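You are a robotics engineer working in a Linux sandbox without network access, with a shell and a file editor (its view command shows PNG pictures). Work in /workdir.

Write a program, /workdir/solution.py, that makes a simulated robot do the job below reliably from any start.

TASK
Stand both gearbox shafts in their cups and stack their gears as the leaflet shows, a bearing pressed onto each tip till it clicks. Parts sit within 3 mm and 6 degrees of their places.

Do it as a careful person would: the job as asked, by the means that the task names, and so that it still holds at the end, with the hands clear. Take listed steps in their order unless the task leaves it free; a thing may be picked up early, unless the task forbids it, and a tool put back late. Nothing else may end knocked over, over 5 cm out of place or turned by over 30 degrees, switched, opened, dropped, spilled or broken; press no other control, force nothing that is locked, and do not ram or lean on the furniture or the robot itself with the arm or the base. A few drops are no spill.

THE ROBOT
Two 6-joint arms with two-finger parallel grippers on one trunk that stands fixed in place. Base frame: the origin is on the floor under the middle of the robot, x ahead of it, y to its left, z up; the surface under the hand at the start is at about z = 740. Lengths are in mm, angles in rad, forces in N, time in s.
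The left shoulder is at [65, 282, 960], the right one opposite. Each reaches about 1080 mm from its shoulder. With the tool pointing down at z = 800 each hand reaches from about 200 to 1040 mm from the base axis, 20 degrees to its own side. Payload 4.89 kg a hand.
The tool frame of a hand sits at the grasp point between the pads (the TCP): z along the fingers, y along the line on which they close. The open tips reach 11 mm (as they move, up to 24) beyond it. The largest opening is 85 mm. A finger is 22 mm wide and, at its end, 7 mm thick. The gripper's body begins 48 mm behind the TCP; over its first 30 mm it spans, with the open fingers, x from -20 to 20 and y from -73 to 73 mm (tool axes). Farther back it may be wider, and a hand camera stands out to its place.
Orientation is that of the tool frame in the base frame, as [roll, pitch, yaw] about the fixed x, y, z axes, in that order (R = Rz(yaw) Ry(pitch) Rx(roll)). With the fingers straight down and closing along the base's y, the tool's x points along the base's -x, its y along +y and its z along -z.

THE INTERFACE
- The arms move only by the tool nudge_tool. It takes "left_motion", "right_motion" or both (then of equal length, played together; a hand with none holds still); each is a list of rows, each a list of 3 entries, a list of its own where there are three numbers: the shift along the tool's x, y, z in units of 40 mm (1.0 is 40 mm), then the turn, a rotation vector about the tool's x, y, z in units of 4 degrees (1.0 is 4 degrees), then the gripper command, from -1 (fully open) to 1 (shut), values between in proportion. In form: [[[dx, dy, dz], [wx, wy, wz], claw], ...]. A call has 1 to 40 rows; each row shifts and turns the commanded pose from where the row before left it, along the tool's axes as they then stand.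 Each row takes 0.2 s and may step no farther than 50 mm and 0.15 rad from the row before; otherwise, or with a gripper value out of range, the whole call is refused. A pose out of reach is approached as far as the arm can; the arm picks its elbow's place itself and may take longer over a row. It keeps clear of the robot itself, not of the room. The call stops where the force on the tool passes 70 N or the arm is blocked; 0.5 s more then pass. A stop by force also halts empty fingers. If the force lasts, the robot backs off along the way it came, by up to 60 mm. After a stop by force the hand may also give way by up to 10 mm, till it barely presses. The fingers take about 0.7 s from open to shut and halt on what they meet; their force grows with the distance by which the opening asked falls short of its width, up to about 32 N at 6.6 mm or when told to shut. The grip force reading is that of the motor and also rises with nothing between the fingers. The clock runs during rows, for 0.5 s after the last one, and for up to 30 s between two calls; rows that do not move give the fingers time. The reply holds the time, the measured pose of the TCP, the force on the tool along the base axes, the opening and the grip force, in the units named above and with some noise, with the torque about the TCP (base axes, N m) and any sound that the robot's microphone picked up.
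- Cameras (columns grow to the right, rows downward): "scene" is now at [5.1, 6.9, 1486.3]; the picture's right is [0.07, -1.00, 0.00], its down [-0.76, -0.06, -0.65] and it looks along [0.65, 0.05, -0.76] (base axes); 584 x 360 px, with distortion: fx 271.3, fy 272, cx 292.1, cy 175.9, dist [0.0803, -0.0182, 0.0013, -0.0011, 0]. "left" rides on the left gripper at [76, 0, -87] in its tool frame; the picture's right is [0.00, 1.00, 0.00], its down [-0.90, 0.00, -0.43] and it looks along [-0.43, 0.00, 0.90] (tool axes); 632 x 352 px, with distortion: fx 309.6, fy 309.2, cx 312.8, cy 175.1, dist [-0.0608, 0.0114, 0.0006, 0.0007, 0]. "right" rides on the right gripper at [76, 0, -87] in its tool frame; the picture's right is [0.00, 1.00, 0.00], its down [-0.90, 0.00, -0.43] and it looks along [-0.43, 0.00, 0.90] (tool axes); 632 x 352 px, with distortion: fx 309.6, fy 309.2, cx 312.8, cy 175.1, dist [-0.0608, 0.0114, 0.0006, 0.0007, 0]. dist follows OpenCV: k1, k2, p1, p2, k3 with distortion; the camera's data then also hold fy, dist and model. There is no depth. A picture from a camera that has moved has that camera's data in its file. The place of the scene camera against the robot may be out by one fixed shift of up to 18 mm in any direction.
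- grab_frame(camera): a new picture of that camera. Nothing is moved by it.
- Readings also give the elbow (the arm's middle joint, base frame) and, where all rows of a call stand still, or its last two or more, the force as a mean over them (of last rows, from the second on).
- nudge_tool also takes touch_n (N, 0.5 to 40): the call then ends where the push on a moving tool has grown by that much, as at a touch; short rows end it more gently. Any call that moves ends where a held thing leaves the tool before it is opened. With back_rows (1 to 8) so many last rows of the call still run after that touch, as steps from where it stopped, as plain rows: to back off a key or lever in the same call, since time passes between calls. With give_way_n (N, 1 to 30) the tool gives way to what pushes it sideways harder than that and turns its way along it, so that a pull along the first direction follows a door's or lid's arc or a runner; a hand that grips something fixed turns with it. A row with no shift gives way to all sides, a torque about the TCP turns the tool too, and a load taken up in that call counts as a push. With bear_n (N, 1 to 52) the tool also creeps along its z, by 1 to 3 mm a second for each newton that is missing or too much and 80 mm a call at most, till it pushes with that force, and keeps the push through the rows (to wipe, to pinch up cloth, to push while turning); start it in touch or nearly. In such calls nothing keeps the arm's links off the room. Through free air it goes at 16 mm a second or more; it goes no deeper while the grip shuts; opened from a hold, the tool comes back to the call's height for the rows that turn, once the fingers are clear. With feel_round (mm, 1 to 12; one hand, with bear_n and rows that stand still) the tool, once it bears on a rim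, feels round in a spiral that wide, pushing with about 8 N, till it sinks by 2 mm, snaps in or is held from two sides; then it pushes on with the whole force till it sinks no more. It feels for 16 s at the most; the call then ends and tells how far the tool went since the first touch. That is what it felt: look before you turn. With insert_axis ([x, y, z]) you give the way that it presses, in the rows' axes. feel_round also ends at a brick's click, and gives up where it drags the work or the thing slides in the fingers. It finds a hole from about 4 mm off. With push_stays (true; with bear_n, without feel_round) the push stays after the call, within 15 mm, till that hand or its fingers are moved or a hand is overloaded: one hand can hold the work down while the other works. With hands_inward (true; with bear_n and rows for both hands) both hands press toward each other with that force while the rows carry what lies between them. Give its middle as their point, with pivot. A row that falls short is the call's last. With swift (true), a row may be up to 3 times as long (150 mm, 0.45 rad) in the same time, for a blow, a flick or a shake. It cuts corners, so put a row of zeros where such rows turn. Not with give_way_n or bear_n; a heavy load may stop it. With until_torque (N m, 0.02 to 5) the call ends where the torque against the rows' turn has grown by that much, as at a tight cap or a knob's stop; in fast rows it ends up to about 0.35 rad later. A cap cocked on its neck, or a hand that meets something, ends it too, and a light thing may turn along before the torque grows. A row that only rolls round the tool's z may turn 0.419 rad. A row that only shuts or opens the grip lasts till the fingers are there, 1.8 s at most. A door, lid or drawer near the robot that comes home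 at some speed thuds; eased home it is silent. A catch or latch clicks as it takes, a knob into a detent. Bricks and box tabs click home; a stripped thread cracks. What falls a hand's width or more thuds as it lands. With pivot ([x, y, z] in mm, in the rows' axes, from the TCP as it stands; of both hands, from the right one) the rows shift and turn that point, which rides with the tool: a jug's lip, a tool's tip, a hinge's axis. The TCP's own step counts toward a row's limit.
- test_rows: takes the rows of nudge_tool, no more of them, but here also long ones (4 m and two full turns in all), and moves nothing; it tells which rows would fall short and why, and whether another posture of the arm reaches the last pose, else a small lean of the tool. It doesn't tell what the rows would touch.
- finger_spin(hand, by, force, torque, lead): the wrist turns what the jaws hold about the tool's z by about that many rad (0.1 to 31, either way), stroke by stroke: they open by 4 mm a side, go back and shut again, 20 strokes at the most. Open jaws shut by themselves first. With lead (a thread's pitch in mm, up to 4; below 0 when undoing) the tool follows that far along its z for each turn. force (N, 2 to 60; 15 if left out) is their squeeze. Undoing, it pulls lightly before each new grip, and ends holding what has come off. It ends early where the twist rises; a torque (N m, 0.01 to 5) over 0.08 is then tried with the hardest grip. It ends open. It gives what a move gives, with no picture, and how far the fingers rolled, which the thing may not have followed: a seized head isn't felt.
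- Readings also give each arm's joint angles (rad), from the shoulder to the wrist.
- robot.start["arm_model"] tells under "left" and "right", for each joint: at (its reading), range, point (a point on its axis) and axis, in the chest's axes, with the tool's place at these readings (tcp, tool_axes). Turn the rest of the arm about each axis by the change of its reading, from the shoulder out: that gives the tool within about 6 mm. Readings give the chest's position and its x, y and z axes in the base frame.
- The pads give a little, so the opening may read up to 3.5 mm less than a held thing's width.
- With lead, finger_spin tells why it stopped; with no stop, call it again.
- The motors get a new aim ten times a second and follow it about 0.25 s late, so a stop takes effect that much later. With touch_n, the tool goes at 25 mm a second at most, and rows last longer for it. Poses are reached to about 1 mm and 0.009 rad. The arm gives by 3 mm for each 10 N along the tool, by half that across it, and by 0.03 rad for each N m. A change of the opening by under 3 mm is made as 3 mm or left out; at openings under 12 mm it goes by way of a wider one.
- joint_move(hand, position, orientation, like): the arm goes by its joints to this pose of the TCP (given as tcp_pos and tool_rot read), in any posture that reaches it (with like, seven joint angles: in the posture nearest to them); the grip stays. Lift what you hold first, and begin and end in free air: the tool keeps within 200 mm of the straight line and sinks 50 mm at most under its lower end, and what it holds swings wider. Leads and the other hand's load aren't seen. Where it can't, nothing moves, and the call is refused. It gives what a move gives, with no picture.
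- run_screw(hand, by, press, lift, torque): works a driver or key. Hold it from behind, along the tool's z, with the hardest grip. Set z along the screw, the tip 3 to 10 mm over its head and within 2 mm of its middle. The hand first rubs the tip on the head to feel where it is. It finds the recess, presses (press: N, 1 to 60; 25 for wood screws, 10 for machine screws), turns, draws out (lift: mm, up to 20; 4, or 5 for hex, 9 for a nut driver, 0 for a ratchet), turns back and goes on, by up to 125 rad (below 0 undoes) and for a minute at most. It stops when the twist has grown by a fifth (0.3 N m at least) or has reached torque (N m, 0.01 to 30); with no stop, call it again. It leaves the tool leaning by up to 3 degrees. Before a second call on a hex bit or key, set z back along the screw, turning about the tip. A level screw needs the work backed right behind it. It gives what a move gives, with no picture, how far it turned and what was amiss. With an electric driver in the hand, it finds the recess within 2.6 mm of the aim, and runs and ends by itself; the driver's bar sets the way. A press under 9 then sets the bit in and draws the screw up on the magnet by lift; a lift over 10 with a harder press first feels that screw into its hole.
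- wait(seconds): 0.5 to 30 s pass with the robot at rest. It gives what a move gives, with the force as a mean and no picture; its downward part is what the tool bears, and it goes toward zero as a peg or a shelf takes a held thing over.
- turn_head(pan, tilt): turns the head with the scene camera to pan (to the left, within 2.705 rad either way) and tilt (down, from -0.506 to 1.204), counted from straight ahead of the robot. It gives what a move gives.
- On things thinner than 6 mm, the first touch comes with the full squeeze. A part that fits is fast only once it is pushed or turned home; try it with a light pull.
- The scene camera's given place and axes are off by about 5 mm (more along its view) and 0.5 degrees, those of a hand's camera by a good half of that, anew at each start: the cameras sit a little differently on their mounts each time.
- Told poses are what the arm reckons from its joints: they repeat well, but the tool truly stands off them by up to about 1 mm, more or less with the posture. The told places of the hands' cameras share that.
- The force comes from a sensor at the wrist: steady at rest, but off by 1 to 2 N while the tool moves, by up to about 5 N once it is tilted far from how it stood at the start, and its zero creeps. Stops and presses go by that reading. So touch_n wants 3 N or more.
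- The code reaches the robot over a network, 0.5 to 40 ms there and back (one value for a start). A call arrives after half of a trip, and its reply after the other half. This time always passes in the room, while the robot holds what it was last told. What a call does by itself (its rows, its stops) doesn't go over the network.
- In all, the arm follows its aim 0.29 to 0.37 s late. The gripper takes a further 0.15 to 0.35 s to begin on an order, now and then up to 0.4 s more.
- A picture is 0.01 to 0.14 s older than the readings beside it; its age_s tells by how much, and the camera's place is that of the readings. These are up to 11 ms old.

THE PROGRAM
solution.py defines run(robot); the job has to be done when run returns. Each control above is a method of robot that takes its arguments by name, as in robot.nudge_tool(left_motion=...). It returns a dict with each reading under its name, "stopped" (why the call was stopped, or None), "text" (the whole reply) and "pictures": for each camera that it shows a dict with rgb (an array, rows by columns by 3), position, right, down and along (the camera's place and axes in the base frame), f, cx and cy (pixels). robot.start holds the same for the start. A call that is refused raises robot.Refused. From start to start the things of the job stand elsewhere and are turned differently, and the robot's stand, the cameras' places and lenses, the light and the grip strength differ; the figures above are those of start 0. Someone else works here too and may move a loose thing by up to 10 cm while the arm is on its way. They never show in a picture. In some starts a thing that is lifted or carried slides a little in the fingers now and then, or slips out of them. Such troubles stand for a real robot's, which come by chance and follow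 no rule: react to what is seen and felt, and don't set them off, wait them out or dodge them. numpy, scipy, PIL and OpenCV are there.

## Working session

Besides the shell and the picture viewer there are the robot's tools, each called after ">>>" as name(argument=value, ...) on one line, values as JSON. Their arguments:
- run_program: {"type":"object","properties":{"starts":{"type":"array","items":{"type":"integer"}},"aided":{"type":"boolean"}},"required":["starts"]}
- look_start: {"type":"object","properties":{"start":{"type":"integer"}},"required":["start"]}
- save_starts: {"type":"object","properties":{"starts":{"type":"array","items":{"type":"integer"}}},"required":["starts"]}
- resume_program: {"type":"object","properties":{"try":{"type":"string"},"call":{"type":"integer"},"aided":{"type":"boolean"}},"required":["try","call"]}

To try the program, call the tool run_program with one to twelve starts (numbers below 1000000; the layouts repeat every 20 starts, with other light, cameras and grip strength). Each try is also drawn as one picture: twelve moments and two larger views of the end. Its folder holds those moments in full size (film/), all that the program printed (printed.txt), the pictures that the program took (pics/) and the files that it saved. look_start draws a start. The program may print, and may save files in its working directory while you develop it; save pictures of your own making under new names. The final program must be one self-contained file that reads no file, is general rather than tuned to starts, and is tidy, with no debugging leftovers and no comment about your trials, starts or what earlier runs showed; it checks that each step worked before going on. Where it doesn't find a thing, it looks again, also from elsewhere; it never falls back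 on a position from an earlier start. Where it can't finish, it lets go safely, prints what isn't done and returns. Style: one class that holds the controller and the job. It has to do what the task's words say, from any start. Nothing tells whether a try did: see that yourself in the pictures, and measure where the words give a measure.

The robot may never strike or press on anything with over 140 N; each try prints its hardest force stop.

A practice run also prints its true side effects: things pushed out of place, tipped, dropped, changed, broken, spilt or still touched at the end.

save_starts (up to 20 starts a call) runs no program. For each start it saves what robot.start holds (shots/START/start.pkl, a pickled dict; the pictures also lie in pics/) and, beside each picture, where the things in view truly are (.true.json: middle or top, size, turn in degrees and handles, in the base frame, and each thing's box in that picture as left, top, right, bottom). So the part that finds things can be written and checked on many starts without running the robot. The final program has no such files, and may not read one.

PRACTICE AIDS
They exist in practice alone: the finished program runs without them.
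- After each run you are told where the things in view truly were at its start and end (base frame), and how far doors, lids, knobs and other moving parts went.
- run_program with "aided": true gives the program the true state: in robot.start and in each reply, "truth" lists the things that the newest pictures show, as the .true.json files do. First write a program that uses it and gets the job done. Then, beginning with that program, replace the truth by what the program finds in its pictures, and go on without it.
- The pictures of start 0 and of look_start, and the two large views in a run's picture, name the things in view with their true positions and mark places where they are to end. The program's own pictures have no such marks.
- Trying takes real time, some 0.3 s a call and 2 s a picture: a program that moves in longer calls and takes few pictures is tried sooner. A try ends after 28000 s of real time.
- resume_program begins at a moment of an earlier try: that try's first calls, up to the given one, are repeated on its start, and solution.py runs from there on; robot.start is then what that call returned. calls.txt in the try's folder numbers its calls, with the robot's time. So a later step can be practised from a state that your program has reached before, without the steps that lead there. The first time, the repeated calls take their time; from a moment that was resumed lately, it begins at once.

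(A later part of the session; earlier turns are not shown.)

```bash
cd /workdir && cat p1.py
```

```text
"""Stand the two gearbox shafts in their cups, stack their parts and press the bearings on.

Things are found by fitting the edges of their known shapes to the hand cameras' pictures, and
every step is checked by the grip's width, by touch or by sound. Lengths are in mm, angles in
degrees and forces in N. A pose is a 4 x 4 matrix.
"""
import itertools
from collections import namedtuple
from functools import lru_cache
from types import SimpleNamespace

import cv2
import numpy as np
from numpy.linalg import inv, norm
from scipy.optimize import least_squares
from scipy.spatial.transform import Rotation

# ---------------------------------------------------------------------------------- the kit

# A part's z runs up its axis from its lower face. Its steps are the cylinders that it is made
# of: (radius, from z, to z, teeth). Panels are level rectangles: (x from, x to, half width, z).
Kind = namedtuple('Kind', 'name colour width height bore steps keyed panels pieces',
                  defaults=(None, 0, 0, 0, (), False, (), ()))


def ring(name, colour, width, height, bore=18, marks=()):
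    return Kind(name, colour, width, height, bore, ((width / 2, 0, height, 0),) + marks)


def gear(name, colour, width, bore=18, keyed=True, neck=()):
    steps = ((width / 2, 0, 12, round(width / 1.7) - 2),) + neck
    return Kind(name, colour, width, steps[-1][2], bore, steps, keyed)


def shaft(name, journal, shoulder, thickness):
    return Kind(name, 'grey', 16, 118, 0, ((journal / 2, 0, 30, 0), (shoulder / 2, 30, 30 + thickness, 0),
                                           (8, 30 + thickness, 103, 0), (6, 103, 118, 0)))


NECK = ((13, 12, 17, 0), (16, 17, 20, 0))
PINION_SHAFT = shaft('pinion shaft', 16, 24, 13)
FLANGED_SHAFT = shaft('flanged shaft', 20, 30, 3)
SPLINE_RADIUS = 8.4
CHAMFER = 0.7
WASHER = ring('thrust washer', 'bronze', 28, 2)
COLLAR = ring('collar', 'grey', 24, 8)
BUSH = ring('bush', 'bronze', 22.2, 12)
BEARING = ring('bearing', 'red', 31.8, 10, 12.1, marks=((8.9, 9.8, 10.2, 0), (13.6, 9.8, 10.2, 0)))
DRILLED = gear('drilled gear', 'grey', 44, keyed=False)
LARGE_DRILLED = gear('large drilled gear', 'grey', 61, bore=23, keyed=False)
BLUE_NECKED = gear('blue necked gear', 'blue', 38.5, neck=NECK)
STEEL_NECKED = gear('steel necked gear', 'grey', 42, neck=NECK)
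SMALL = gear('small gear', 'grey', 32)
PLAIN = gear('plain gear', 'blue', 47)
LARGE_PLAIN = gear('large plain gear', 'grey', 52)
SHAFTS = (PINION_SHAFT, FLANGED_SHAFT)

# The stand's origin lies between the mouths of its cups; the board's origin is at that height too.
BLUE, YELLOW = 0, 1
CUPS = ((0, 55, 0), (0, -55, 0))
CUP_WALL = ((19, -31, -1, 0),)
STAND = Kind('stand', width=200, panels=((-55, 55, 100, -32.8), (-51.6, -40.2, 35.3, -31.8)),
             pieces=((Kind('blue cup', bore=17.2, steps=CUP_WALL), CUPS[BLUE]),
                     (Kind('yellow cup', bore=20.2, steps=CUP_WALL), CUPS[YELLOW])))
TABLE, BOARD_TOP, PLATE, RIM = -53, -44, -32, -23
CUP_FLOOR, SHOULDER, TIP = -30, 73, 88

# The table, the board, its two rims and the leaflet behind it: (middle of the top, half length, half width).
FURNITURE = (((0, 0, TABLE), 2000, 2000), ((25, 0, BOARD_TOP), 155, 390), ((25, 384, RIM), 155, 6),
             ((25, -384, RIM), 155, 6), ((295, 0, 200), 100, 320))

LEAFLET = ([(PINION_SHAFT, BLUE), (FLANGED_SHAFT, YELLOW)]
           + [(kind, BLUE) for kind in (WASHER, DRILLED, WASHER, BLUE_NECKED, COLLAR, SMALL, WASHER)]
           + [(kind, YELLOW) for kind in (BUSH, LARGE_DRILLED, WASHER, STEEL_NECKED, COLLAR, PLAIN,
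                                          LARGE_PLAIN, WASHER)]
           + [(BEARING, BLUE), (BEARING, YELLOW)])
RINGS = tuple(dict.fromkeys(kind for kind, _ in LEAFLET if kind not in SHAFTS))

# ---------------------------------------------------------------------------------- geometry

LEVEL = np.eye(3)
UP = LEVEL[2]
DOWN = np.diag([-1.0, 1.0, -1.0])
SIDES = {'left': 1, 'right': -1}
WIDE_OPEN = 85
WRIST = -241 * UP       # in the tool frame
ARM_RANGE = (300, 870)  # of the wrist, from the axis of the arm's first joint
STEEPEST = 56           # the most that the tool may lean while it feeds a part in


def turn(x=0, y=0, z=0):
    return cv2.Rodrigues(np.radians([float(x), float(y), float(z)]))[0]


def pose(place=(0, 0, 0), axes=LEVEL):
    matrix = np.eye(4)
    matrix[:3, :3], matrix[:3, 3] = axes, place
    return matrix


def apply(matrix, points):
    return np.asarray(points) @ matrix[:3, :3].T + matrix[:3, 3]


def unit(vectors):
    return vectors / (norm(vectors, axis=-1, keepdims=True) + 1e-12)


def azimuth(vector):
    return np.degrees(np.arctan2(vector[1], vector[0]))


def lean(axis):
    """The rotation vector that tips the vertical onto an axis."""
    return turn(z=azimuth(axis))[:, 1] * np.degrees(np.arccos(np.clip(axis[2], -1, 1)))


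def heading(axes):
    """The turn about the vertical that remains once the lean is taken out."""
    return azimuth(turn(*-lean(axes[:, 2])) @ axes[:, 0])


def pointing(yaw, pitch=0):
    """The tool's axes, turned from straight down. A positive pitch points the fingers backward."""
    return turn(z=yaw) @ turn(y=pitch) @ DOWN


def lattice(spans, step):
    ranges = [np.linspace(-span, span, 2 * int(np.ceil(span / step)) + 1) for span in spans]
    return np.stack(np.meshgrid(*ranges, indexing='ij'), -1).reshape(-1, len(spans))


def circle(radii, angles, z=0):
    return np.c_[radii * np.cos(angles), radii * np.sin(angles), z + 0 * angles]


def middle(thing):
    return apply(thing.pose, [0, 0, thing.kind.height / 2])


def reach(width):
    """How far the fingertips stand out beyond the TCP at an opening."""
    return np.sqrt(57.15 ** 2 - (width / 2 - 5.5) ** 2) - 32.85


def hand_for(place):
    return 'left' if place[1] >= 0 else 'right'


def finger_boxes(width):
    """Pads, their backings, knuckles and links, each as two opposite corners in the tool frame."""
    tip, pad = reach(width), width / 2
    one = np.array([((-11, pad, tip - 38), (11, pad + 7.5, tip)),
                    ((-7, pad + 5, tip - 45), (7, pad + 13.5, tip - 4)),
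                    ((-14, pad + 1, tip - 70), (14, pad + 20, tip - 37)),
                    ((-16, pad + 1, -78), (16, min(pad + 48, 73), tip - 47))])
    return np.vstack([one, one * [1, -1, 1]])


def teeth_of(kind):
    return kind.steps[0][3] if kind.steps else 0


def tooth_radius(radius, teeth, angles):
    if not teeth:
        return radius
    return radius - np.interp(abs((angles * teeth / (2 * np.pi) + 0.5) % 1 - 0.5), (0.1, 0.38), (0, 3.7))


@lru_cache(None)
def rims(kind):
    """Points along the sharp edges of a shape, with their tangents."""
    circles = {(radius - bevel, round(z, 1), teeth) for radius, low, high, teeth in kind.steps
               for bevel in [0 if teeth else 0.2] for z in (low + bevel, high - bevel)}
    if kind.bore:
        chamfer = min(CHAMFER, kind.height / 8)
        circles |= {(kind.bore / 2, z, 0) for z in (kind.steps[0][1] + chamfer, kind.steps[-1][2] - chamfer)}
    points, tangents = [], []
    for radius, z, teeth in sorted(circles):
        angles = np.linspace(0, 2 * np.pi, 6 * teeth or int(5 * radius), endpoint=False)
        here, ahead = (circle(tooth_radius(radius, teeth, a), a, z) for a in (angles, angles + 1e-4))
        points.append(here)
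        tangents.append(ahead - here)
    for near, far, half, z in kind.panels:
        corners = np.array([(near, -half, z), (far, -half, z), (far, half, z), (near, half, z)])
        for start, end in zip(corners, np.roll(corners, 1, 0)):
            points.append(np.linspace(start, end, int(norm(end - start) / 2) + 3)[1:-1])
            tangents.append(np.tile(end - start, (len(points[-1]), 1)))
    return np.vstack(points), unit(np.vstack(tangents))


def outline(kind, eye):
    """The edge points and tangents of a shape that can be seen from a place in its own frame."""
    points, tangents = rims(kind)
    aside = np.hypot(*eye[:2])
    for radius, low, high, teeth in kind.steps:
        if kind.bore and not teeth and aside > radius + 0.3 * abs(eye[2] - low):
            heights = np.arange(low + 1, high - 0.5, 1.3 * norm(eye - low * UP) / aside)
            for angle in np.arctan2(eye[1], eye[0]) + np.array([1, -1]) * np.arccos(radius / aside):
                points = np.vstack([points, circle(radius, angle + 0 * heights, heights)])
                tangents = np.vstack([tangents, np.tile(UP, (len(heights), 1))])
    x, y, z = (points[:, None] + unit(eye - points)[:, None] * np.geomspace(1, 40, 24)[:, None]).T
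    radii, angles = np.hypot(x, y), np.arctan2(y, x)
    shown = np.ones(len(points), bool)
    for radius, low, high, teeth in kind.steps:
        within = (radii < tooth_radius(radius, teeth, angles) - 0.1) & (radii > kind.bore / 2 - 0.25)
        shown &= ~(within & (z > low + 0.2) & (z < high - 0.2)).any(0)
    points, tangents = points[shown], tangents[shown]
    for piece, offset in kind.pieces:
        more, along = outline(piece, eye - offset)
        points, tangents = np.vstack([points, more + offset]), np.vstack([tangents, along])
    return points, tangents


# ---------------------------------------------------------------------------------- pictures

def tint_of(rgb):
    return np.diff(np.log(cv2.GaussianBlur(rgb.astype(np.float32), (0, 0), 1.2) + 10))


def steel_tint(view, stand):
    """The tint that steel has for a camera: a little warmer than the stand's plate."""
    plate = sample(view.rgb, project(view, apply(stand, level_grid(PLATE * UP, (25, 20), 1))))
    return np.median(tint_of(plate), (0, 1)) - np.float32([0.05, 0.033])


def steeliness(rgb, steel):
    """Bare steel mirrors the light but keeps its tint, so its outline is clearest in this."""
    return np.exp(-(norm(tint_of(rgb) - steel, axis=2) / 0.07) ** 2)


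def gradients(rgb):
    smooth = cv2.GaussianBlur(np.log(rgb.astype(np.float32) + 40), (0, 0), 1.2)
    dx, dy = cv2.Scharr(smooth, -1, 1, 0) / 32, cv2.Scharr(smooth, -1, 0, 1) / 32
    return [np.einsum('ijk,ijk->ij', a, b) for a, b in ((dx, dx), (dy, dy), (dx, dy))]


def grain_of(rgb, free):
    xx, yy, _ = gradients(rgb)
    return np.median((xx + yy)[::4, ::4][free[::4, ::4] >= free[::4, ::4].max()])


def edge_field(rgb, free, grain):
    """For each pixel: the edge's direction as a doubled angle, its strength, and whether it counts."""
    xx, yy, xy = gradients(rgb)
    scale = free / (xx + yy + 6 * grain + 4e-5)
    return np.dstack([(xx - yy) * scale, 2 * xy * scale, np.sqrt(xx + yy), free]).astype(np.float32)


def make_view(picture, camera, steel=0, hidden=()):
    """A picture without distortion, at twice its size, less the hulls of the hidden point sets."""
    lens = np.array([[picture['f'], 0, picture['cx']],
                     [0, picture.get('fy', picture['f']), picture['cy']], [0, 0, 1]])
    rows, columns = picture['rgb'].shape[:2]
    view = SimpleNamespace(camera=camera, lens=np.diag([2, 2, 1]) @ lens, steel=steel)
    maps = cv2.initUndistortRectifyMap(lens, np.array(picture.get('dist', np.zeros(5)), float), None,
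                                       view.lens, (2 * columns, 2 * rows), cv2.CV_32FC1)
    view.rgb = cv2.remap(np.ascontiguousarray(picture['rgb']), *maps, cv2.INTER_CUBIC,
                         borderMode=cv2.BORDER_REPLICATE)
    view.free = uncovered(view, hidden)
    view.grain = grain_of(view.rgb[:rows], view.free[:rows])
    return view


def close_up(view, place, radius):
    """The part of a view around a place, with its edges."""
    pixels, size = project(view, place + radius * lattice((1, 1, 1), 1)), np.array(view.free.shape[::-1])
    left, top = np.clip(pixels.min(0), 0, size - 8).astype(int)
    right, bottom = np.clip(pixels.max(0), (left + 8, top + 8), size).astype(int)
    rgb, free = view.rgb[top:bottom, left:right], view.free[top:bottom, left:right]
    return SimpleNamespace(camera=view.camera, lens=view.lens - np.outer((left, top, 0), UP),
                           field=edge_field(rgb, free, view.grain), tint=steeliness(rgb, view.steel))


def uncovered(view, point_sets, margin=1):
    free = np.ones(view.rgb.shape[:2], np.uint8)
    for points in point_sets:
        ahead = points[apply(inv(view.camera), points)[:, 2] > 10]
        if len(ahead):
            hull = cv2.convexHull(project(view, ahead).astype(np.int32))
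            cv2.fillConvexPoly(free, hull, 0)
            cv2.polylines(free, [hull], True, 0, margin)
    return free


def hulls(things, widest=np.inf):
    """A convex set of points for each step of each thing."""
    angles = np.linspace(0, 2 * np.pi, 16)
    return [apply(thing.pose, np.vstack([circle(min(radius, widest / 2), angles, z) for z in (low, high)]))
            for thing in things for radius, low, high, _ in thing.kind.steps]


def without(view, things):
    """The view with known things blanked out."""
    return SimpleNamespace(**{**vars(view), 'free': view.free * uncovered(view, hulls(things), 10)})


def project(view, points):
    scaled = (points - view.camera[:3, 3]) @ (view.camera[:3, :3] @ view.lens.T)
    return scaled[..., :2] / np.maximum(scaled[..., 2:], 1)


def shifted_pixels(view, points, shifts):
    """The points' pixels, in a row for each shift."""
    optics = view.camera[:3, :3] @ view.lens.T
    u, v, depth = cv2.split(np.float32((points - view.camera[:3, 3]) @ optics) + np.float32(shifts @ optics)[:, None])
    return cv2.merge([u / depth, v / depth])


def sample(image, pixels):
    return cv2.remap(image, np.ascontiguousarray(pixels, np.float32), None, cv2.INTER_LINEAR)


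def shows(view, place, radius=12):
    around = place + circle(radius, np.arange(6.0))
    return sample(view.free, project(view, around)[None]).all()


def nearest_views(views, place):
    return sorted((view for view in views if shows(view, place)),
                  key=lambda view: norm(view.camera[:3, 3] - place))[:3]


def sight_line(view, place):
    """The way from a place to the camera, scaled to rise by 1."""
    line = view.camera[:3, 3] - place
    return line / line[2]


def level_grid(centre, spans, step):
    """Points of a level plane as an image whose rows run along x and whose columns run along y."""
    x, y = (np.arange(-span, span, step) for span in spans)
    return centre + np.stack(np.broadcast_arrays(x[:, None], y, 0), -1)


def peaks(response, size, least):
    found = np.argwhere((response == cv2.dilate(response, np.ones((size, size)))) & (response > least))
    return sorted(map(tuple, found), key=lambda index: -response[index])


def colour_name(rgb):
    red, green, blue = np.log(np.asarray(rgb, float) + 10)
    if red - green > 0.2 and red - green > 1.5 * (green - blue):
        return 'red'
    if red - blue > 0.32:
        return 'bronze'
    return 'blue' if blue - red > 0.28 else 'grey'


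def colour_along(view, points):
    return colour_name(np.median(sample(view.rgb, project(view, points)[None])[0], 0))


def ring_colours(view, place):
    """The colours that a ring may have which shows near a place."""
< truncated lines 356-439 >
...d, where):
    """A shape's visible edge points, their pixels, and their normals, plain and as doubled angles."""
    points, tangents = outline(kind, apply(inv(where), view.camera[:3, 3]))
    pixels = project(view, apply(where, points))
    du, dv = unit(project(view, apply(where, points + 0.1 * tangents)) - pixels).T
    return points, pixels, np.c_[-dv, du], np.c_[dv * dv - du * du, -2 * du * dv]


def search(views, kind, guesses, shifts):
    """The guessed poses, best match first, each at the shift and tooth position that suit it."""
    teeth = teeth_of(kind)
    fields = [np.dstack([view.field[..., :2] * view.field[..., 2:3] ** 0.25, view.field[..., 3]]) for view in views]
    matches = []
    for guess, spin in itertools.product(guesses, np.arange(4) * 90 / teeth if teeth else [0]):
        where = guess @ pose(axes=turn(z=spin))
        agreement = counted = total = 0
        for view, field in zip(views, fields):
            points, _, _, doubled = seen_edges(view, kind, where)
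            found = sample(field, shifted_pixels(view, apply(where, points), shifts))
            agreement += found[..., 0] @ doubled[:, 0] + found[..., 1] @ doubled[:, 1]
            counted += found[..., 2].sum(1)
            total += len(points)
        scores = agreement / np.maximum(counted, 0.5 * total)
        matches.append((scores.max(), pose(shifts[scores.argmax()]) @ where))
    return [where for _, where in sorted(matches, key=lambda match: -match[0])]


def trace(view, kind, where, span):
    """For each edge point: its normal, where along that the picture has an edge, and how surely."""
    points, pixels, normals, doubled = seen_edges(view, kind, where)
    steps = np.linspace(-span, span, 41)
    found = sample(view.field, pixels[:, None] + steps[:, None] * normals[:, None])
    strength = cv2.blur(found[..., 2], (3, 1))
    crest = np.pad((strength[:, 1:-1] > strength[:, :-2]) & (strength[:, 1:-1] >= strength[:, 2:]),
                   ((0, 0), (1, 1)))
    sureness = crest * np.maximum(np.einsum('nmk,nk->nm', found[..., :2], doubled), 0) ** 2
    pick = (sureness * np.sqrt(strength) * np.exp(-(steps / span) ** 2)).argmax(1)
    return SimpleNamespace(view=view, points=points, normals=normals, counted=found[:, 20, 3],
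                           target=(pixels * normals).sum(1) + steps[pick],
                           sureness=sureness[np.arange(len(pick)), pick])


def score_of(kind, traces, matched):
    """The share of the edges that match. A ring's bore and its outside must each match all round."""
    points, normals, counted = map(np.concatenate, zip(*((t.points, t.normals, t.counted) for t in traces)))
    if not kind.bore:
        return matched.sum() / max(counted.sum(), 0.4 * len(counted))
    inner = norm(points[:, :2], axis=1) < kind.bore / 2 + 0.1
    shares = [2 * np.linalg.eigvalsh(normals.T * matched * part @ normals)[0] / max(counted @ part, 0.4 * part.sum(), 1)
              for part in (inner, ~inner)]
    return np.sqrt(abs(np.prod(shares))) / (0.6 if teeth_of(kind) else 1)


def refine(views, kind, guess, play, axes=LEVEL):
    """Pull a pose onto the pictures' edges. The play limits its shifts and turns along the axes."""
    free = np.flatnonzero(play)
    stiffness = np.array(play, float)[free] ** -2
    change = np.zeros(6)

    def moved(by):
        return pose(guess[:3, 3] + axes @ by[:3], turn(*axes @ by[3:]) @ guess[:3, :3])

    def misses(by):
        return np.concatenate([(project(t.view, apply(moved(by), t.points)) * t.normals).sum(1) - t.target
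                               for t in traces])

    for span in (5, 4, 3, 2.5):
        traces = [trace(view, kind, moved(change), span) for view in views]
        sureness = np.concatenate([t.sureness for t in traces])
        before = after = misses(change)
        slopes = np.stack([(misses(change + 0.01 * np.eye(6)[i]) - before) / 0.01 for i in free], 1)
        for scale in (span / 2, span / 3, span / 4):
            weighted = slopes.T * sureness / (10 + 10 * (after / scale) ** 2)
            step = -np.linalg.solve(weighted @ slopes + np.diag(stiffness),
                                    weighted @ before + stiffness * change[free])
            after = before + slopes @ step
        change[free] += step
    matched = sureness * np.exp(-(after / 1.5) ** 2)
    return SimpleNamespace(kind=kind, pose=moved(change), score=score_of(kind, traces, matched))


def best_of(things):
    return max(things, key=lambda thing: thing.score, default=None)


def fit(views, kind, guesses, shifts, play, axes=LEVEL):
    """Search, then refine the best few matches and keep the one that ends up best."""
    radius = max(kind.width, kind.height) / 2 + abs(shifts[:, :2]).max() + 10
    views = [close_up(view, apply(guesses[0], kind.height / 2 * UP), radius) for view in views]
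    matches = search(views, kind, guesses, shifts)[:min(len(guesses), 4)]
    thing = best_of(refine(views, kind, where, play, axes) for where in matches)
    return refine(views, kind, thing.pose, play, axes) if len(guesses) > 1 else thing


def clearance(kind, where, floors):
    """How far a ring is above the floors that lie well under it."""
    beside, above = gaps(apply(where, np.vstack([rims(kind)[0][::3], kind.height / 2 * UP])), floors)
    return above[beside < -6].min()


def attitudes(kind, tilts):
    """The ways in which a ring can lie at the given tilts."""
    faces = (LEVEL, turn(x=180)) if kind.steps[1:] == NECK else (LEVEL,)
    return [turn(*axis) @ face for face in faces for tilt in tilts
            for axis in circle(tilt, np.arange(0, 6.2 if tilt < 90 else 3.1, 0.25 / np.sin(np.radians(tilt + 2))))]


def fit_ring(views, kind, spot, floors, tilts=(0,)):
    """Fit a ring at one of some tilts to a spot, which is its upper face if it is a bore, else its middle."""
    line, guesses = sight_line(spot.view, spot.place), []
    for axes in attitudes(kind, tilts):
        where = pose(spot.place, axes) @ pose(-kind.height / 2 * (1 + spot.bore * np.sign(axes[2, 2])) * UP)
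        for _ in range(2):
            where = pose(-clearance(kind, where, floors) * line) @ where
        guesses.append(where)
    span, play = 3 if spot.bore else 7.5, 20 * any(tilts)
    shifts = (lattice((span, span, 4.5), 1.5) + 4.5 * UP) @ np.array([LEVEL[0], LEVEL[1], 1.6 * line])
    thing = fit(views, kind, guesses, shifts, (5, 5, 5, play, play, 5))
    gap = clearance(kind, thing.pose, floors)
    thing.score *= (gap > -4) * (0.9 if gap > 4 and kind is not WASHER else 1)
    return thing


def refit_ring(views, thing):
    """Fit a ring near its known pose. It is taken as level unless it clearly leans."""
    kind, centre, tipped = thing.kind, pose(middle(thing)), lean(thing.pose[:3, 2] * np.sign(thing.pose[2, 2]))
    level, *guesses = (centre @ pose(axes=turn(*tip)) @ inv(centre) @ thing.pose
                       for tip in (-tipped, *lattice((10, 10, 0), 10)))
    shifts = lattice((4.5, 4.5, 4.5), 1.5)
    flat = fit(views, kind, [level], shifts, (5, 5, 5, 0, 0, 5))
    leaning = fit(views, kind, guesses, shifts, (5, 5, 5, 20, 20, 5))
    return leaning if leaning.score > 1.25 * flat.score else flat


def tint_misses(views, kind, where):
    """Residuals whose squares sum to one less the correlation of a shaft's outline with the tint."""
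    along, aside = (lattice((70, 19), 1.5) + [kind.height / 2, 0]).T
    spine = where[:3, 3] + along[:, None] * where[:3, 2]
    stress = np.where(abs(along - 37) < 9, 2.5, 1)      # here the two shafts differ most
    misses = []
    for view in views:
        sight = view.camera[:3, 3] - spine
        sideways = np.cross(sight[0], where[:3, 2])
        pixels = project(view, spine + aside[:, None] * unit(sideways))[None]
        weights = stress * sample(view.field, pixels)[0, :, 3] + 1e-6
        cover = shaft_cover(kind, along, aside, abs(sight @ where[:3, 2]) / norm(sideways))
        model, found = (unit(weights * (values - np.average(values, weights=weights)))
                        for values in (cover, sample(view.tint, pixels)[0]))
        misses.append(model - found)
    return np.concatenate(misses) / np.sqrt(2 * len(views))


def fit_shaft(views, kind, where, stiffness=1e3):
    """Fit a lying shaft across by its tint and lengthwise by its shoulders. Stiffness holds its height and slope."""
    def moved(by):
        centre, across = apply(where, kind.height / 2 * UP), unit(np.cross(UP, where[:3, 2]))
        return pose(centre + by[:3], turn(*by[3] * across + by[4] * UP)) @ pose(-centre) @ where

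    near = [close_up(view, apply(where, kind.height / 2 * UP), 85) for view in views]
    damping = np.diag([1e-4, 1e-4, stiffness, stiffness, 1e-4])
    for _ in range(15):
        misses = tint_misses(near, kind, where)
        slopes = np.stack([2 * (tint_misses(near, kind, moved(by)) - misses) for by in np.eye(5) / 2], 1)
        where = moved(-np.linalg.solve(slopes.T @ slopes + damping, slopes.T @ misses))
    thing = fit(views, kind, [where], lattice((4,), 1) * where[:3, 2], (0, 0, 3, 0, 0, 0), where[:3, :3])
    thing.score += 0.4 - misses @ misses
    return thing


def fit_stand(view, guess):
    """Fit the stand in one view from a rough guess, allowing for a camera that is a little off."""
    guesses = [guess @ pose(axes=turn(z=skew)) for skew in range(-6, 7, 2)]
    shifts = lattice((9, 9, 4.5), 1.5) @ np.array([LEVEL[0], LEVEL[1], 3 * sight_line(view, guess[:3, 3])])
    return fit([view], STAND, guesses, shifts, (9, 9, 9, 1, 1, 3))


# ---------------------------------------------------------------------------------- grasping

def block(where, half_x, half_y, radius):
    """An upright obstacle with rounded corners whose top is at a pose."""
    return np.r_[where[:3, 3], where[:2, 0], half_x, half_y, radius]


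def blocks_of(thing):
    """Upright obstacles that cover a thing."""
    upright = abs(thing.pose[2, 2])
    blocks = []
    for radius, low, high, _ in thing.kind.steps:
        for z in [high] if upright > 0.99 else np.linspace(low, high, int((high - low) / 8) + 2):
            top = apply(thing.pose, z * UP) + radius * np.sqrt(max(1 - upright ** 2, 0)) * UP
            blocks.append(block(pose(top), 0, 0, radius))
    return blocks


def gaps(points, blocks):
    """How far each point is beside each obstacle, and how far above it."""
    x, y, top, cos, sin, half_x, half_y, radius = blocks.T
    dx, dy = points[:, :1] - x, points[:, 1:2] - y
    along, aside = abs(dx * cos + dy * sin) - half_x, abs(dy * cos - dx * sin) - half_y
    beside = np.hypot(np.maximum(along, 0), np.maximum(aside, 0)) + np.minimum(np.maximum(along, aside), 0)
    return beside - radius, points[:, 2:] - top


@lru_cache(None)
def hand_points(*widths):
    """Points that fill the hand, with its wrist and its camera, at the given openings."""
    body = np.array([((-20, -45, -78), (20, 45, -48)), ((-42, -45, -190), (42, 45, -76)),
                     ((-60, -60, -300), (60, 60, -190)), ((40, -28, -130), (108, 28, -72))])
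    points = []
    for box in np.vstack([body] + [finger_boxes(width) for width in widths]):
        counts = np.ceil(abs(box[1] - box[0]) / ((4, 4, 10) if box[1, 2] > 0 else (11, 11, 30))) + 1
        points += itertools.product(*map(np.linspace, box[0], box[1], counts.astype(int)))
    return np.array(points)


def shaft_grasps(thing):
    """Ways to take a shaft, as (cost, tool pose, opening): aslant to stand it, or from above to lay it better."""
    yaw = azimuth(thing.pose[:3, 2])
    for slide, rise, spare in itertools.product((0, -6, 6, 12), np.arange(0, 5, 0.7), (20, 9)):
        cost, point = abs(slide) / 3 + rise + (spare < 20), apply(thing.pose, (64 + slide) * UP)
        if abs(yaw) < 135:
            yield cost, pose(point, pointing(yaw, 47)) @ pose((3 + rise, 0, -16.5 - rise)), thing.kind.width + spare
        yield cost + 30, pose(point + (18 + rise) * UP, pointing((yaw + 90) % 180 - 90)), thing.kind.width + spare


def ring_grasps(thing):
    """Ways to take a ring. Those at a steep pitch to its axis serve to turn it over."""
    kind, point = thing.kind, apply(thing.pose, thing.kind.steps[0][2] / 2 * UP)
    for spin, pitch in itertools.product(range(0, 360, 15), (0, -15, 15, -30, 30, -45, -90, 90, -120)):
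        axes = turn(*lean(thing.pose[:3, 2])) @ pointing(spin, pitch)
        yaw, slant = abs(heading(axes @ DOWN)), norm(lean(-axes[:, 2]))
        if yaw < 125 and slant < 62:
            awkward = yaw / 90 + abs(pitch) / 3 + max(slant - 33, 0) / 2 + 10 * abs(axes[2, 1])
            for slide, depth, spare in itertools.product((0, -2, 2, -4.5, 4.5), np.arange(4.2, -1, -1), (9, 6)):
                yield (awkward + abs(slide) + 1.5 * (4.2 - depth) + 4 * (spare < 9),
                       pose(point, axes) @ pose((slide, 0, depth - reach(kind.width))), kind.width + spare)


def plan_grasp(thing, blocks, pivots, failed):
    """The hand and the grasp that best keep clear of the obstacles, avoiding the tool poses that have failed."""
    blocks = blocks[gaps(middle(thing)[None], blocks)[0][0] < 250]
    choices = shaft_grasps(thing) if thing.kind in SHAFTS else ring_grasps(thing)
    best = SimpleNamespace(cost=np.inf)
    for cost, tool, opening in sorted(choices, key=lambda choice: choice[0]):
        stretch, hand = min((norm(apply(tool, WRIST)[:2] - pivots[hand]), hand) for hand in SIDES)
        cost += abs(stretch - np.clip(stretch, *ARM_RANGE))
        cost += sum(6 for old in failed if norm(old[:3, 3] - tool[:3, 3]) < 12 and abs(old[:3, 1] @ tool[:3, 1]) > 0.9)
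        if cost < best.cost:
            beside, above = gaps(apply(tool, hand_points(opening, thing.kind.width)), blocks)
            room = np.maximum(beside, 2 * above).min()
            cost += 5 * max(3.4 - room, 0) + 20 * max(-room, 0)
            if cost < best.cost:
                best = SimpleNamespace(cost=cost, hand=hand, tool=tool, opening=opening, room=room)
    return best


def centred(thing, tool):
    """A thing's pose in the tool frame once the closing fingers have squared it between them."""
    centre = apply(inv(tool), middle(thing)) * (1, 0, 1)
    axis = unit(thing.pose[:3, 2] @ tool[:3, :3] * (1, 0, 1))
    return pose(centre - thing.kind.height / 2 * axis, np.c_[np.cross(LEVEL[1], axis), LEVEL[1], axis])


def pitch_of(load):
    """The tool's pitch at which it holds a load upright."""
    return -lean(DOWN @ load.pose[:3, 2])[1]


def held_over(load, place, yaw):
    """The tool pose that holds a load upright with the middle of its lower face at a place."""
    return pose(place, pointing(yaw, pitch_of(load))) @ pose(-load.pose[:3, 3])


def laid_at(load, place):
    """The tool pose that lays a load down: a ring upright if that can be done, else pointing outward."""
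    pitch = pitch_of(load)
    quarter = 90 * np.sign(pitch) * (load.kind in SHAFTS or abs(pitch) > STEEPEST)
    return pose(place, pointing(-quarter * SIDES[load.hand], pitch - quarter)) @ pose(-middle(load))
```

```bash
cd /workdir && sed -n 352,442p p1.py
```

```text
def ring_colours(view, place):
    """The colours that a ring may have which shows near a place."""
    angles = np.linspace(0, 6.1, 36)
    return {colour_along(view, place + circle(radius, angles)) for radius in (3, 8, 10, 12)}


def looks_right(views, thing):
    """Whether the face that a ring turns to a camera has the colour of its kind."""
    kind, angles = thing.kind, np.linspace(0, 6.1, 36)
    radius = 11 if kind is BEARING else kind.bore / 2 + 1.2
    faces = (np.clip(apply(inv(thing.pose), view.camera[:3, 3])[2], 0.5, kind.height - 0.5) for view in views)
    return any(colour_along(view, apply(thing.pose, circle(radius, angles, z))) == kind.colour
               for view, z in zip(views, faces))


def cup_pairs(view, height):
    """Poses that the stand may have, judged by a blue and a yellow patch the right way apart."""
    grid = level_grid(np.array([650, 0, height - 10]), (450, 600), 3)
    red, green, blue = np.log(sample(view.rgb, project(view, grid)).astype(np.float32) + 20).transpose(2, 0, 1)
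    blues, yellows = ([(patch[index], grid[index]) for index in peaks(patch, 9, 0.05)[:15]]
                      for tint in (np.maximum(blue - red, 0), np.maximum(np.minimum(red, green) - blue, 0))
                      for patch in [cv2.GaussianBlur(tint, (0, 0), 4) - cv2.GaussianBlur(tint, (0, 0), 10)])
    pairs = [(a * b, left, right) for (a, left), (b, right) in itertools.product(blues, yellows)
             if abs(norm(left - right) - 110) < 15]
    return [pose((left + right) / 2 + 10 * UP, np.c_[np.cross(unit(left - right), UP), unit(left - right), UP])
            for _, left, right in sorted(pairs, key=lambda pair: -pair[0])[:3]]


def plan_view(view, height, step):
    """The view laid onto a level plane under the camera: its points, their colours, which count."""
    grid = level_grid(np.r_[view.camera[:2, 3] + 110 * view.camera[:2, 2], height], (190, 230), step)
    pixels = project(view, grid)
    return grid, sample(view.rgb, pixels), cv2.erode(sample(view.free, pixels), np.ones((3, 3)))


def ring_spots(view, height):
    """Places where the view shows a circle of about a bore's size, or else a knot of edges."""
    grid, rgb, free = plan_view(view, height, 0.7)
    field = edge_field(rgb, free, grain_of(rgb, free))
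    offsets = 0.7 * (np.arange(-21, 22) + 1j * np.arange(-21, 22)[:, None])
    bores = 0
    for radius in (9, 11.5):
        band = np.exp(-(abs(offsets) - radius) ** 2)
        kernel = band * np.exp(2j * np.angle(offsets)) / band.sum()
        bores = np.maximum(bores, cv2.filter2D(field[..., 0], -1, kernel.real)
                           + cv2.filter2D(field[..., 1], -1, kernel.imag))
    edges = field[..., :2] * field[..., 2:3] ** 0.5
    knots = cv2.GaussianBlur(norm(edges, axis=2), (0, 0), 12) - norm(cv2.GaussianBlur(edges, (0, 0), 12), axis=2)
    return [SimpleNamespace(view=view, place=grid[index].copy(), strength=response[index], bore=response is bores)
            for response, least in ((bores, 0.45), (knots, 0.1)) for index in peaks(response, 21, least)]


def shaft_cover(kind, along, aside, slant=0):
    """How far a shaft, seen at a slant along its axis, covers places in the plane through that axis.

    Its smooth lengths look thinner than they are, since their flanks mirror the ground.
    """
    cover = 0
    for (radius, low, high, _), shown in zip(kind.steps, (0.85, 1 if kind is PINION_SHAFT else 0.85, 1.05, 0.85)):
        bulge = slant * np.sqrt(np.maximum(radius ** 2 - aside ** 2, 0))
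        depth = np.minimum(shown * radius - abs(aside), (high - low) / 2 + bulge - abs(along - (low + high) / 2))
        cover = np.maximum(cover, 0.5 + 0.5 * np.tanh(depth))
    return cover


def shaft_spots(view, height, kind=PINION_SHAFT):
    """Poses at which the view's tint resembles a lying shaft, as (likeness, pose)."""
    grid, rgb, free = plan_view(view, height, 1.0)
    centre, tint = grid.mean((0, 1)), steeliness(rgb, view.steel) * free
    along, aside, _ = level_grid(np.array([kind.height / 2, 0, 0]), (70, 20), 2).transpose(2, 0, 1)
    template = shaft_cover(kind, along, aside).astype(np.float32)
    spots = []
    for direction in range(0, 360, 6):
        places = centre + level_grid(np.zeros(3), (240, 240), 2) @ turn(z=direction).T
        turned = sample(tint, (places - grid[0, 0])[..., 1::-1])
        contrast = cv2.matchTemplate(turned, template, cv2.TM_CCOEFF) / (template.var() * template.size)
        likeness = cv2.matchTemplate(turned, template, cv2.TM_CCOEFF_NORMED) * (contrast > 0.25)
        for row, column in peaks(likeness, 15, 0.5):
            where = pose(places[row + 35, column + 10], turn(z=direction) @ turn(y=92))
            spots.append((likeness[row, column], where @ pose(-kind.height / 2 * UP)))
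    return spots


# ---------------------------------------------------------------------------------- fitting

def seen_edges(view, kind, where):
    """A shape's visible edge points, their pixels, and their normals, plain and as doubled angles."""
    points, tangents = outline(kind, apply(inv(where), view.camera[:3, 3]))
    pixels = project(view, apply(where, points))
```

```bash
cd /workdir && sed -n 1,320p p2.py
```

```text
# ---------------------------------------------------------------------------------- the job

# Rows and columns of the places from which the hands search the table, in the board's frame.
SWEEPS = (((-225, -65, 95), (120, 360)), ((-290, -145, 15, 160), (20, 240, 480)))
TILTS = ((0,), (0, 12, 24, 36, 48), (62, 76, 90))
SURE, LIKELY = 0.36, 0.19       # scores of a ring's fit


class GearboxJob:
    """The two arms' controller and the assembly that they carry out."""

    def __init__(self, robot):
        self.robot = robot
        self.reply = robot.start
        self.offset = {hand: np.zeros(3) for hand in SIDES}
        self.aim = {hand: self.tool(hand) for hand in SIDES}
        self.opening = {hand: WIDE_OPEN for hand in SIDES}
        self.mount = {hand: pose((76, 0, -87), turn(z=90) @ turn(x=-25.5)) for hand in SIDES}
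        self.steel = {hand: 0 for hand in SIDES}
        self.pivots = {hand: np.array(robot.start['arm_model'][hand]['point'][0][:2]) for hand in SIDES}
        self.stand = self.board = pose((0, 0, 740 - TABLE))
        self.fixtures = []      # obstacles that belong to the table and the board
        self.loose = []         # parts seen lying about
        self.built = []         # parts in place, with their poses in the stand's frame
        self.failed = []        # tool poses at which a grasp came to nothing
        self.load = None        # the part in a hand, with its pose in the tool frame
        self.clicked = False    # whether the part being fitted has been heard to click

    # ------------------------------------------------------------------------------ moving

    def tool(self, hand):
        axes = Rotation.from_euler('xyz', self.reply[hand + '_tool_rot']).as_matrix()
        return pose(self.reply[hand + '_tcp_pos'] + self.offset[hand], axes)

    def width(self, hand):
        return self.reply[hand + '_grip_width']

    def height(self, over_cups):
        return self.stand[2, 3] + over_cups

    def play(self, hand, steps, **options):
        """Play steps, each a pose relative to the one before. Tells whether none was stopped."""
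        claw = 1 - 2 * self.opening[hand] / WIDE_OPEN
        rows = [[(step[:3, 3] / 40).tolist(),
                 (np.degrees(Rotation.from_matrix(step[:3, :3]).as_rotvec()) / 4).tolist(), claw] for step in steps]
        for first in range(0, len(rows), 40):
            self.reply = self.robot.nudge_tool(**{hand + '_motion': rows[first:first + 40]}, **options)
            self.clicked |= any(word in str(self.reply.get('heard')) for word in ('snap', 'click'))
            if self.reply['stopped']:
                return False
        return True

    def note_aim(self, hand, goal):
        """Rows go on from the commanded pose, which is within the motors' resolution of the tool."""
        tool = self.tool(hand)
        twist = np.degrees(Rotation.from_matrix(goal[:3, :3] @ tool[:3, :3].T).as_rotvec())
        self.aim[hand] = pose(tool[:3, 3] + np.clip(goal[:3, 3] - tool[:3, 3], -0.55, 0.55),
                              turn(*np.clip(twist, -0.3, 0.3)) @ tool[:3, :3])

    def move(self, hand, goal, step=40, **options):
        """Go straight to a pose. Tells whether the hand got there."""
        start, end = (np.r_[where[:3, 3], lean(-where[:3, 2]), heading(where[:3, :3] @ DOWN)]
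                      for where in (self.aim[hand], goal))
        way = end - start
        count = int(max(norm(way[:3]) / step, (norm(way[3:6]) + abs(way[6])) / 7)) + 1
        path = [pose(at[:3], turn(*at[3:6]) @ pointing(at[6])) for at in np.linspace(start, end, count + 1)]
        unhindered = self.play(hand, [inv(a) @ b for a, b in zip(path, path[1:] + path[-1:])], **options)
        self.note_aim(hand, goal)
        return unhindered and norm(apply(self.tool(hand), -60 * UP) - apply(goal, -60 * UP)) < 4

    def shift(self, hand, by, step=40, **options):
        return self.move(hand, pose(by) @ self.aim[hand], step, **options)

    def feel(self, hand, goal, force=4):
        """Go gently toward a pose till something stays in the way. Gives the distance that is left."""
        left = np.inf
        for _ in range(4):
            arrived = self.move(hand, goal, 3, touch_n=force)
            left, before = norm(self.tool(hand)[:3, 3] - goal[:3, 3]), left
            if arrived or before - left < 0.7 or not self.keeps_load():
                break
        return left

    def grip(self, hand, opening):
        self.opening[hand] = min(opening, WIDE_OPEN)
        self.play(hand, [np.eye(4)])

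    def clear_height(self):
        """The TCP's height at which the hand and its load pass over the standing shafts."""
        askew = self.load and max(self.load.pose[2, 2], self.aim[self.load.hand][2, 2]) > -0.93
        return self.height(TIP + (95 if askew else 38))

    def leeway(self, hand):
        """How far below the clear height the hand may stay. Wide open fingers are shorter."""
        return 16 if self.opening[hand] == WIDE_OPEN else 3

    def rise(self, hand):
        for _ in range(2):
            missing = self.clear_height() - self.aim[hand][2, 3]
            if missing > self.leeway(hand):
                self.shift(hand, missing * UP, 25)

    def park(self, hand):
        home = pose((450, 500 * SIDES[hand], self.height(230)), DOWN)
        if norm(self.aim[hand] - home) > 10:
            self.rise(hand)
            self.move(hand, home)

    def travel(self, hand, goal, opening=WIDE_OPEN):
        """Go up, across and down to a pose, with the other arm out of the way. Empty fingers take the opening."""
        self.park('left' if hand == 'right' else 'right')
        self.rise(hand)
        if not self.load:
            self.opening[hand] = opening
        drop = self.clear_height() - goal[2, 3]
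        if drop < self.leeway(hand):
            return self.keeps_load() and self.move(hand, goal)
        return self.keeps_load() and self.move(hand, pose(drop * UP) @ goal) and self.move(hand, goal, 25)

    def holds(self, hand, kind):
        return abs(self.width(hand) - kind.width) < 2 and self.width(hand) > self.opening[hand] + 0.4

    def keeps_load(self):
        """False once the part that was picked up is no longer between the fingers."""
        return self.load is None or self.holds(self.load.hand, self.load.kind)

    # ------------------------------------------------------------------------------ looking

    def look(self, hand):
        picture = self.robot.grab_frame(camera=hand)['pictures'][hand]
        tool = self.tool(hand)
        fingers = [apply(tool, list(itertools.product(*box.T))) for box in finger_boxes(self.width(hand))]
        return make_view(picture, tool @ self.mount[hand], self.steel[hand], fingers)

    def look_from(self, hand, place, yaw=0, extra=0):
        outward = place[:2] - self.pivots[hand]
        place = self.pivots[hand] + unit(outward) * np.clip(norm(outward), *ARM_RANGE)
        self.travel(hand, pose((*place, self.clear_height() + extra), pointing(yaw)))
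        return self.look(hand)

    def overviews(self):
        """Wide pictures: the head's first, then the hands' from all over the table."""
        for hand in SIDES:
            self.park(hand)
        picture = self.robot.grab_frame(camera='scene')['pictures']['scene']
        yield make_view(picture, pose(picture['position'], np.c_[picture['right'], picture['down'], picture['along']]))
        for y, x in itertools.product((0, 300, -300), (650, 450, 800)):
            yield self.look_from(hand_for((x, y)), (x, y), extra=120)

    def find_stand(self, hand):
        for overview in self.overviews():
            for guess in cup_pairs(overview, self.height(0)):
                view = self.look_from(hand, guess[:3, 3])
                stand = best_of(fit_stand(view, where) for where in cup_pairs(view, self.height(0)))
                if stand and stand.score > 0.3:
                    self.stand = pose((*stand.pose[:2, 3], self.height(0)), turn(z=heading(stand.pose[:3, :3])))
                    return
        raise RuntimeError('the gear stand was not found')

    def calibrate(self, hand):
        """Find how the hand's camera sits by viewing the stand from all sides. Gives the stand's pose."""
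        marks = np.array([(x, y, z) for x, z in ((-55, PLATE), (0, 0), (55, PLATE)) for y in (-70, 70)])
        sightings = []
        for x, y, yaw in ((0, 60, 0), (0, 0, 60), (0, 0, 125), (0, -60, 0), (0, 0, -125), (0, 0, -60), (40, 0, 0)):
            view = self.look_from(hand, self.stand[:2, 3] + (x, y), yaw, extra=-44 if yaw else -14)
            stand = best_of(fit_stand(view, where) for where in [self.stand] + cup_pairs(view, self.height(0))[:1])
            if stand.score > 0.3:
                sightings.append((view, self.tool(hand), project(view, apply(stand.pose, marks))))
                self.steel[hand] = steel_tint(view, stand.pose)
        if len(sightings) < 5:
            raise RuntimeError('the %s camera did not show the stand clearly' % hand)

        def adjusted(by):
            return (self.mount[hand] @ pose(by[:3], turn(*by[3:6])),
                    self.stand @ pose((*by[6:8], 0), turn(z=by[8])))

        def misses(by):
            mount, where = adjusted(by)
            return np.ravel([project(SimpleNamespace(camera=tool @ mount, lens=view.lens), apply(where, marks)) - pixels
                             for view, tool, pixels in sightings])

        mount, where = adjusted(least_squares(misses, np.zeros(9), loss='soft_l1').x)
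        mouth = apply(where, CUPS[BLUE if hand == 'left' else YELLOW])
        felt = self.touch(hand, mouth + 20 * UP, 40, 26)
        if felt is None:
            raise RuntimeError('no cup was felt where it was seen')
        self.mount[hand] = pose((mouth[2] - felt) * UP) @ mount
        return pose((felt - mouth[2]) * UP) @ where

    def set_up(self):
        """Find the stand, make both hands agree on where it is, and take stock of the parts."""
        self.find_stand('left')
        self.stand = self.calibrate('left')
        self.offset['right'] = self.stand[:3, 3] - self.calibrate('right')[:3, 3]
        self.aim['right'] = pose(self.offset['right']) @ self.aim['right']
        self.board = self.stand
        self.fixtures = [block(self.board @ pose(top), half_x, half_y, 0) for top, half_x, half_y in FURNITURE]
        self.survey(*SWEEPS[0])
        for thing in self.loose:
            if thing.kind is WASHER:
                self.fixtures.append(block(pose(middle(thing)), 0, 0, 10))
            elif thing.kind in SHAFTS:
                self.fixtures += [block(pose(apply(thing.pose, z * UP) + 3 * UP), 0, 0, 14) for z in (16, 111)]

    def survey(self, rows, columns):
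        """Take stock of the loose parts afresh."""
        views = []
        for hand in ('right', 'left'):
            for number, y in enumerate(columns):
                views += [self.look_from(hand, apply(self.board, (x, SIDES[hand] * y, 0)))
                          for x in rows[::(-1) ** number]]
        self.loose = []
        self.notice(views, TILTS, LIKELY)

    def placed(self):
        return [SimpleNamespace(kind=part.kind, pose=self.stand @ part.pose) for part in self.built]

    def unexplained(self, spot):
        """Whether no known thing accounts for a spot. A bore may show on top of another part's rim."""
        cups = [SimpleNamespace(kind=kind, pose=self.stand @ pose(at)) for kind, at in STAND.pieces]
        free = uncovered(spot.view, hulls(cups + self.placed()) + hulls(self.loose, 24 if spot.bore else np.inf))
        return sample(free, project(spot.view, spot.place)[None, None])[0, 0] > 0.5

    def on_leaflet(self, place):
        x, y, _ = apply(inv(self.board), place)
        return x > 188 and abs(y) < x + 120

    def missing(self, kinds):
        to_do = [kind for kind, _ in LEAFLET[len(self.built):]]
        return [kind for kind in kinds if to_do.count(kind) > sum(thing.kind is kind for thing in self.loose)]

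    def notice(self, views, tilt_sets=TILTS[:2], least=SURE):
        """Add the parts that the views show to the loose ones, the plainest first."""
        if self.missing(SHAFTS):
            self.notice_shafts(views)
        spots = sorted((spot for view in views for spot in ring_spots(view, self.height(BOARD_TOP + 8))
                        if not self.on_leaflet(spot.place)), key=lambda spot: -spot.strength)
        doubtful = []
        for tilts in tilt_sets:
            tried = []
            for spot in spots:
                if (self.missing(RINGS) and spot.bore == (0 in tilts) and self.unexplained(spot)
                        and all(norm(spot.place - old) > 6 for old in tried)):
                    tried.append(spot.place)
                    doubtful += self.adopt(self.recognise(views, spot, tilts), SURE if spot.bore else np.inf)
            if any(tilts):
                doubtful = self.adopt(doubtful, (SURE + least) / 2)
        self.adopt(doubtful, least)

    def recognise(self, views, spot, tilts):
        """The rings that may explain a spot."""
        views = [spot.view] + [view for view in nearest_views(views, spot.place) if view is not spot.view][:2]
        colours, blocks = ring_colours(spot.view, spot.place), self.obstacles()
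        fits = [fit_ring(views, kind, spot, blocks, tilts)
                for kind in (self.missing(RINGS) if any(tilts) else RINGS) if kind.colour in colours]
        return [thing for thing in fits if looks_right(views, thing)]

    def adopt(self, fits, least):
        """Add those fits to the loose parts that are good enough and have a place of their own. Gives the rest."""
        rest = []
        for thing in sorted(fits, key=lambda thing: -thing.score):
            wanted = self.missing([thing.kind]) or thing.kind in RINGS and thing.score > SURE
            if wanted and thing.score > least and all(norm(middle(thing) - middle(old)) > 12 for old in self.loose):
                self.loose.append(thing)
            else:
                rest.append(thing)
        return rest

    def notice_shafts(self, views):
        spots = [spot for view in views for spot in shaft_spots(view, self.height(BOARD_TOP + 12))]
        fits = []
        for _, where in sorted(spots, key=lambda spot: -spot[0]):
            centre = apply(where, PINION_SHAFT.height / 2 * UP)
            near = nearest_views(views, centre)
            if near and len(fits) < 30 and sum(norm(centre - middle(old)) < 30 for old in fits) < 6:
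                fits += [fit_shaft(near, kind, where, 1e-3) for kind in SHAFTS]
        self.adopt([best_of(rival for rival in fits if norm(middle(rival) - middle(one)) < 22) for one in fits], 0.15)

    def choose(self, kind, cup):
        """Of the loose parts of a kind, one on the cup's side, and of those the most hemmed in."""
        def order(thing):
            room = min((norm(middle(other) - middle(thing)) - other.kind.width / 2
                        for other in self.loose if other is not thing), default=0)
            return apply(inv(self.stand), middle(thing)) @ CUPS[cup] < 0, room

        return min((thing for thing in self.loose if thing.kind is kind), key=order, default=None)

    def forget(self, thing):
        self.loose = [other for other in self.loose if other is not thing]

    def look_about(self, place):
        """Three views of a place: one from either side and a slanting one."""
        hand = hand_for(place)
        return [self.look_from(hand, place + (x, y * SIDES[hand], 0), extra=-14)
                for x, y in ((40, -60), (-45, 0), (40, 60))]

    def inspect_ring(self, thing):
        views = self.look_about(middle(thing))
        seen = refit_ring([without(view, self.placed()) for view in views], thing)
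        return seen if seen.score > max(LIKELY, 0.6 * thing.score) and looks_right(views, seen) else None, views

    def inspect_shaft(self, thing):
        """View a lying shaft twice from right above and once from the side."""
        hand, yaw = hand_for(middle(thing)), azimuth(thing.pose[:3, 2])
        yaw -= 180 * np.sign(yaw) * (abs(yaw) > 135)
        views = [self.look_from(hand, middle(thing) + turn(z=yaw) @ aside, yaw, -14)
                 for aside in ((25, 70 * np.sign(yaw), 0), (50, 0, 0), (0, 0, 0))]
        seen = best_of(fit_shaft(views, kind, thing.pose @ pose(along * UP), 1e-3)
                       for kind in SHAFTS for along in (0, -13, 13))
        return seen if seen.kind is thing.kind and seen.score > 0.25 else None, views

    def locate(self, kind, cup):
        """Look closely at a part of a kind, searching for it if need be."""
        sweeps = list(SWEEPS)
        for _ in range(8):
            thing = self.choose(kind, cup)
            if thing:
                self.forget(thing)
                seen, views = self.inspect_shaft(thing) if kind in SHAFTS else self.inspect_ring(thing)
                if seen:
```

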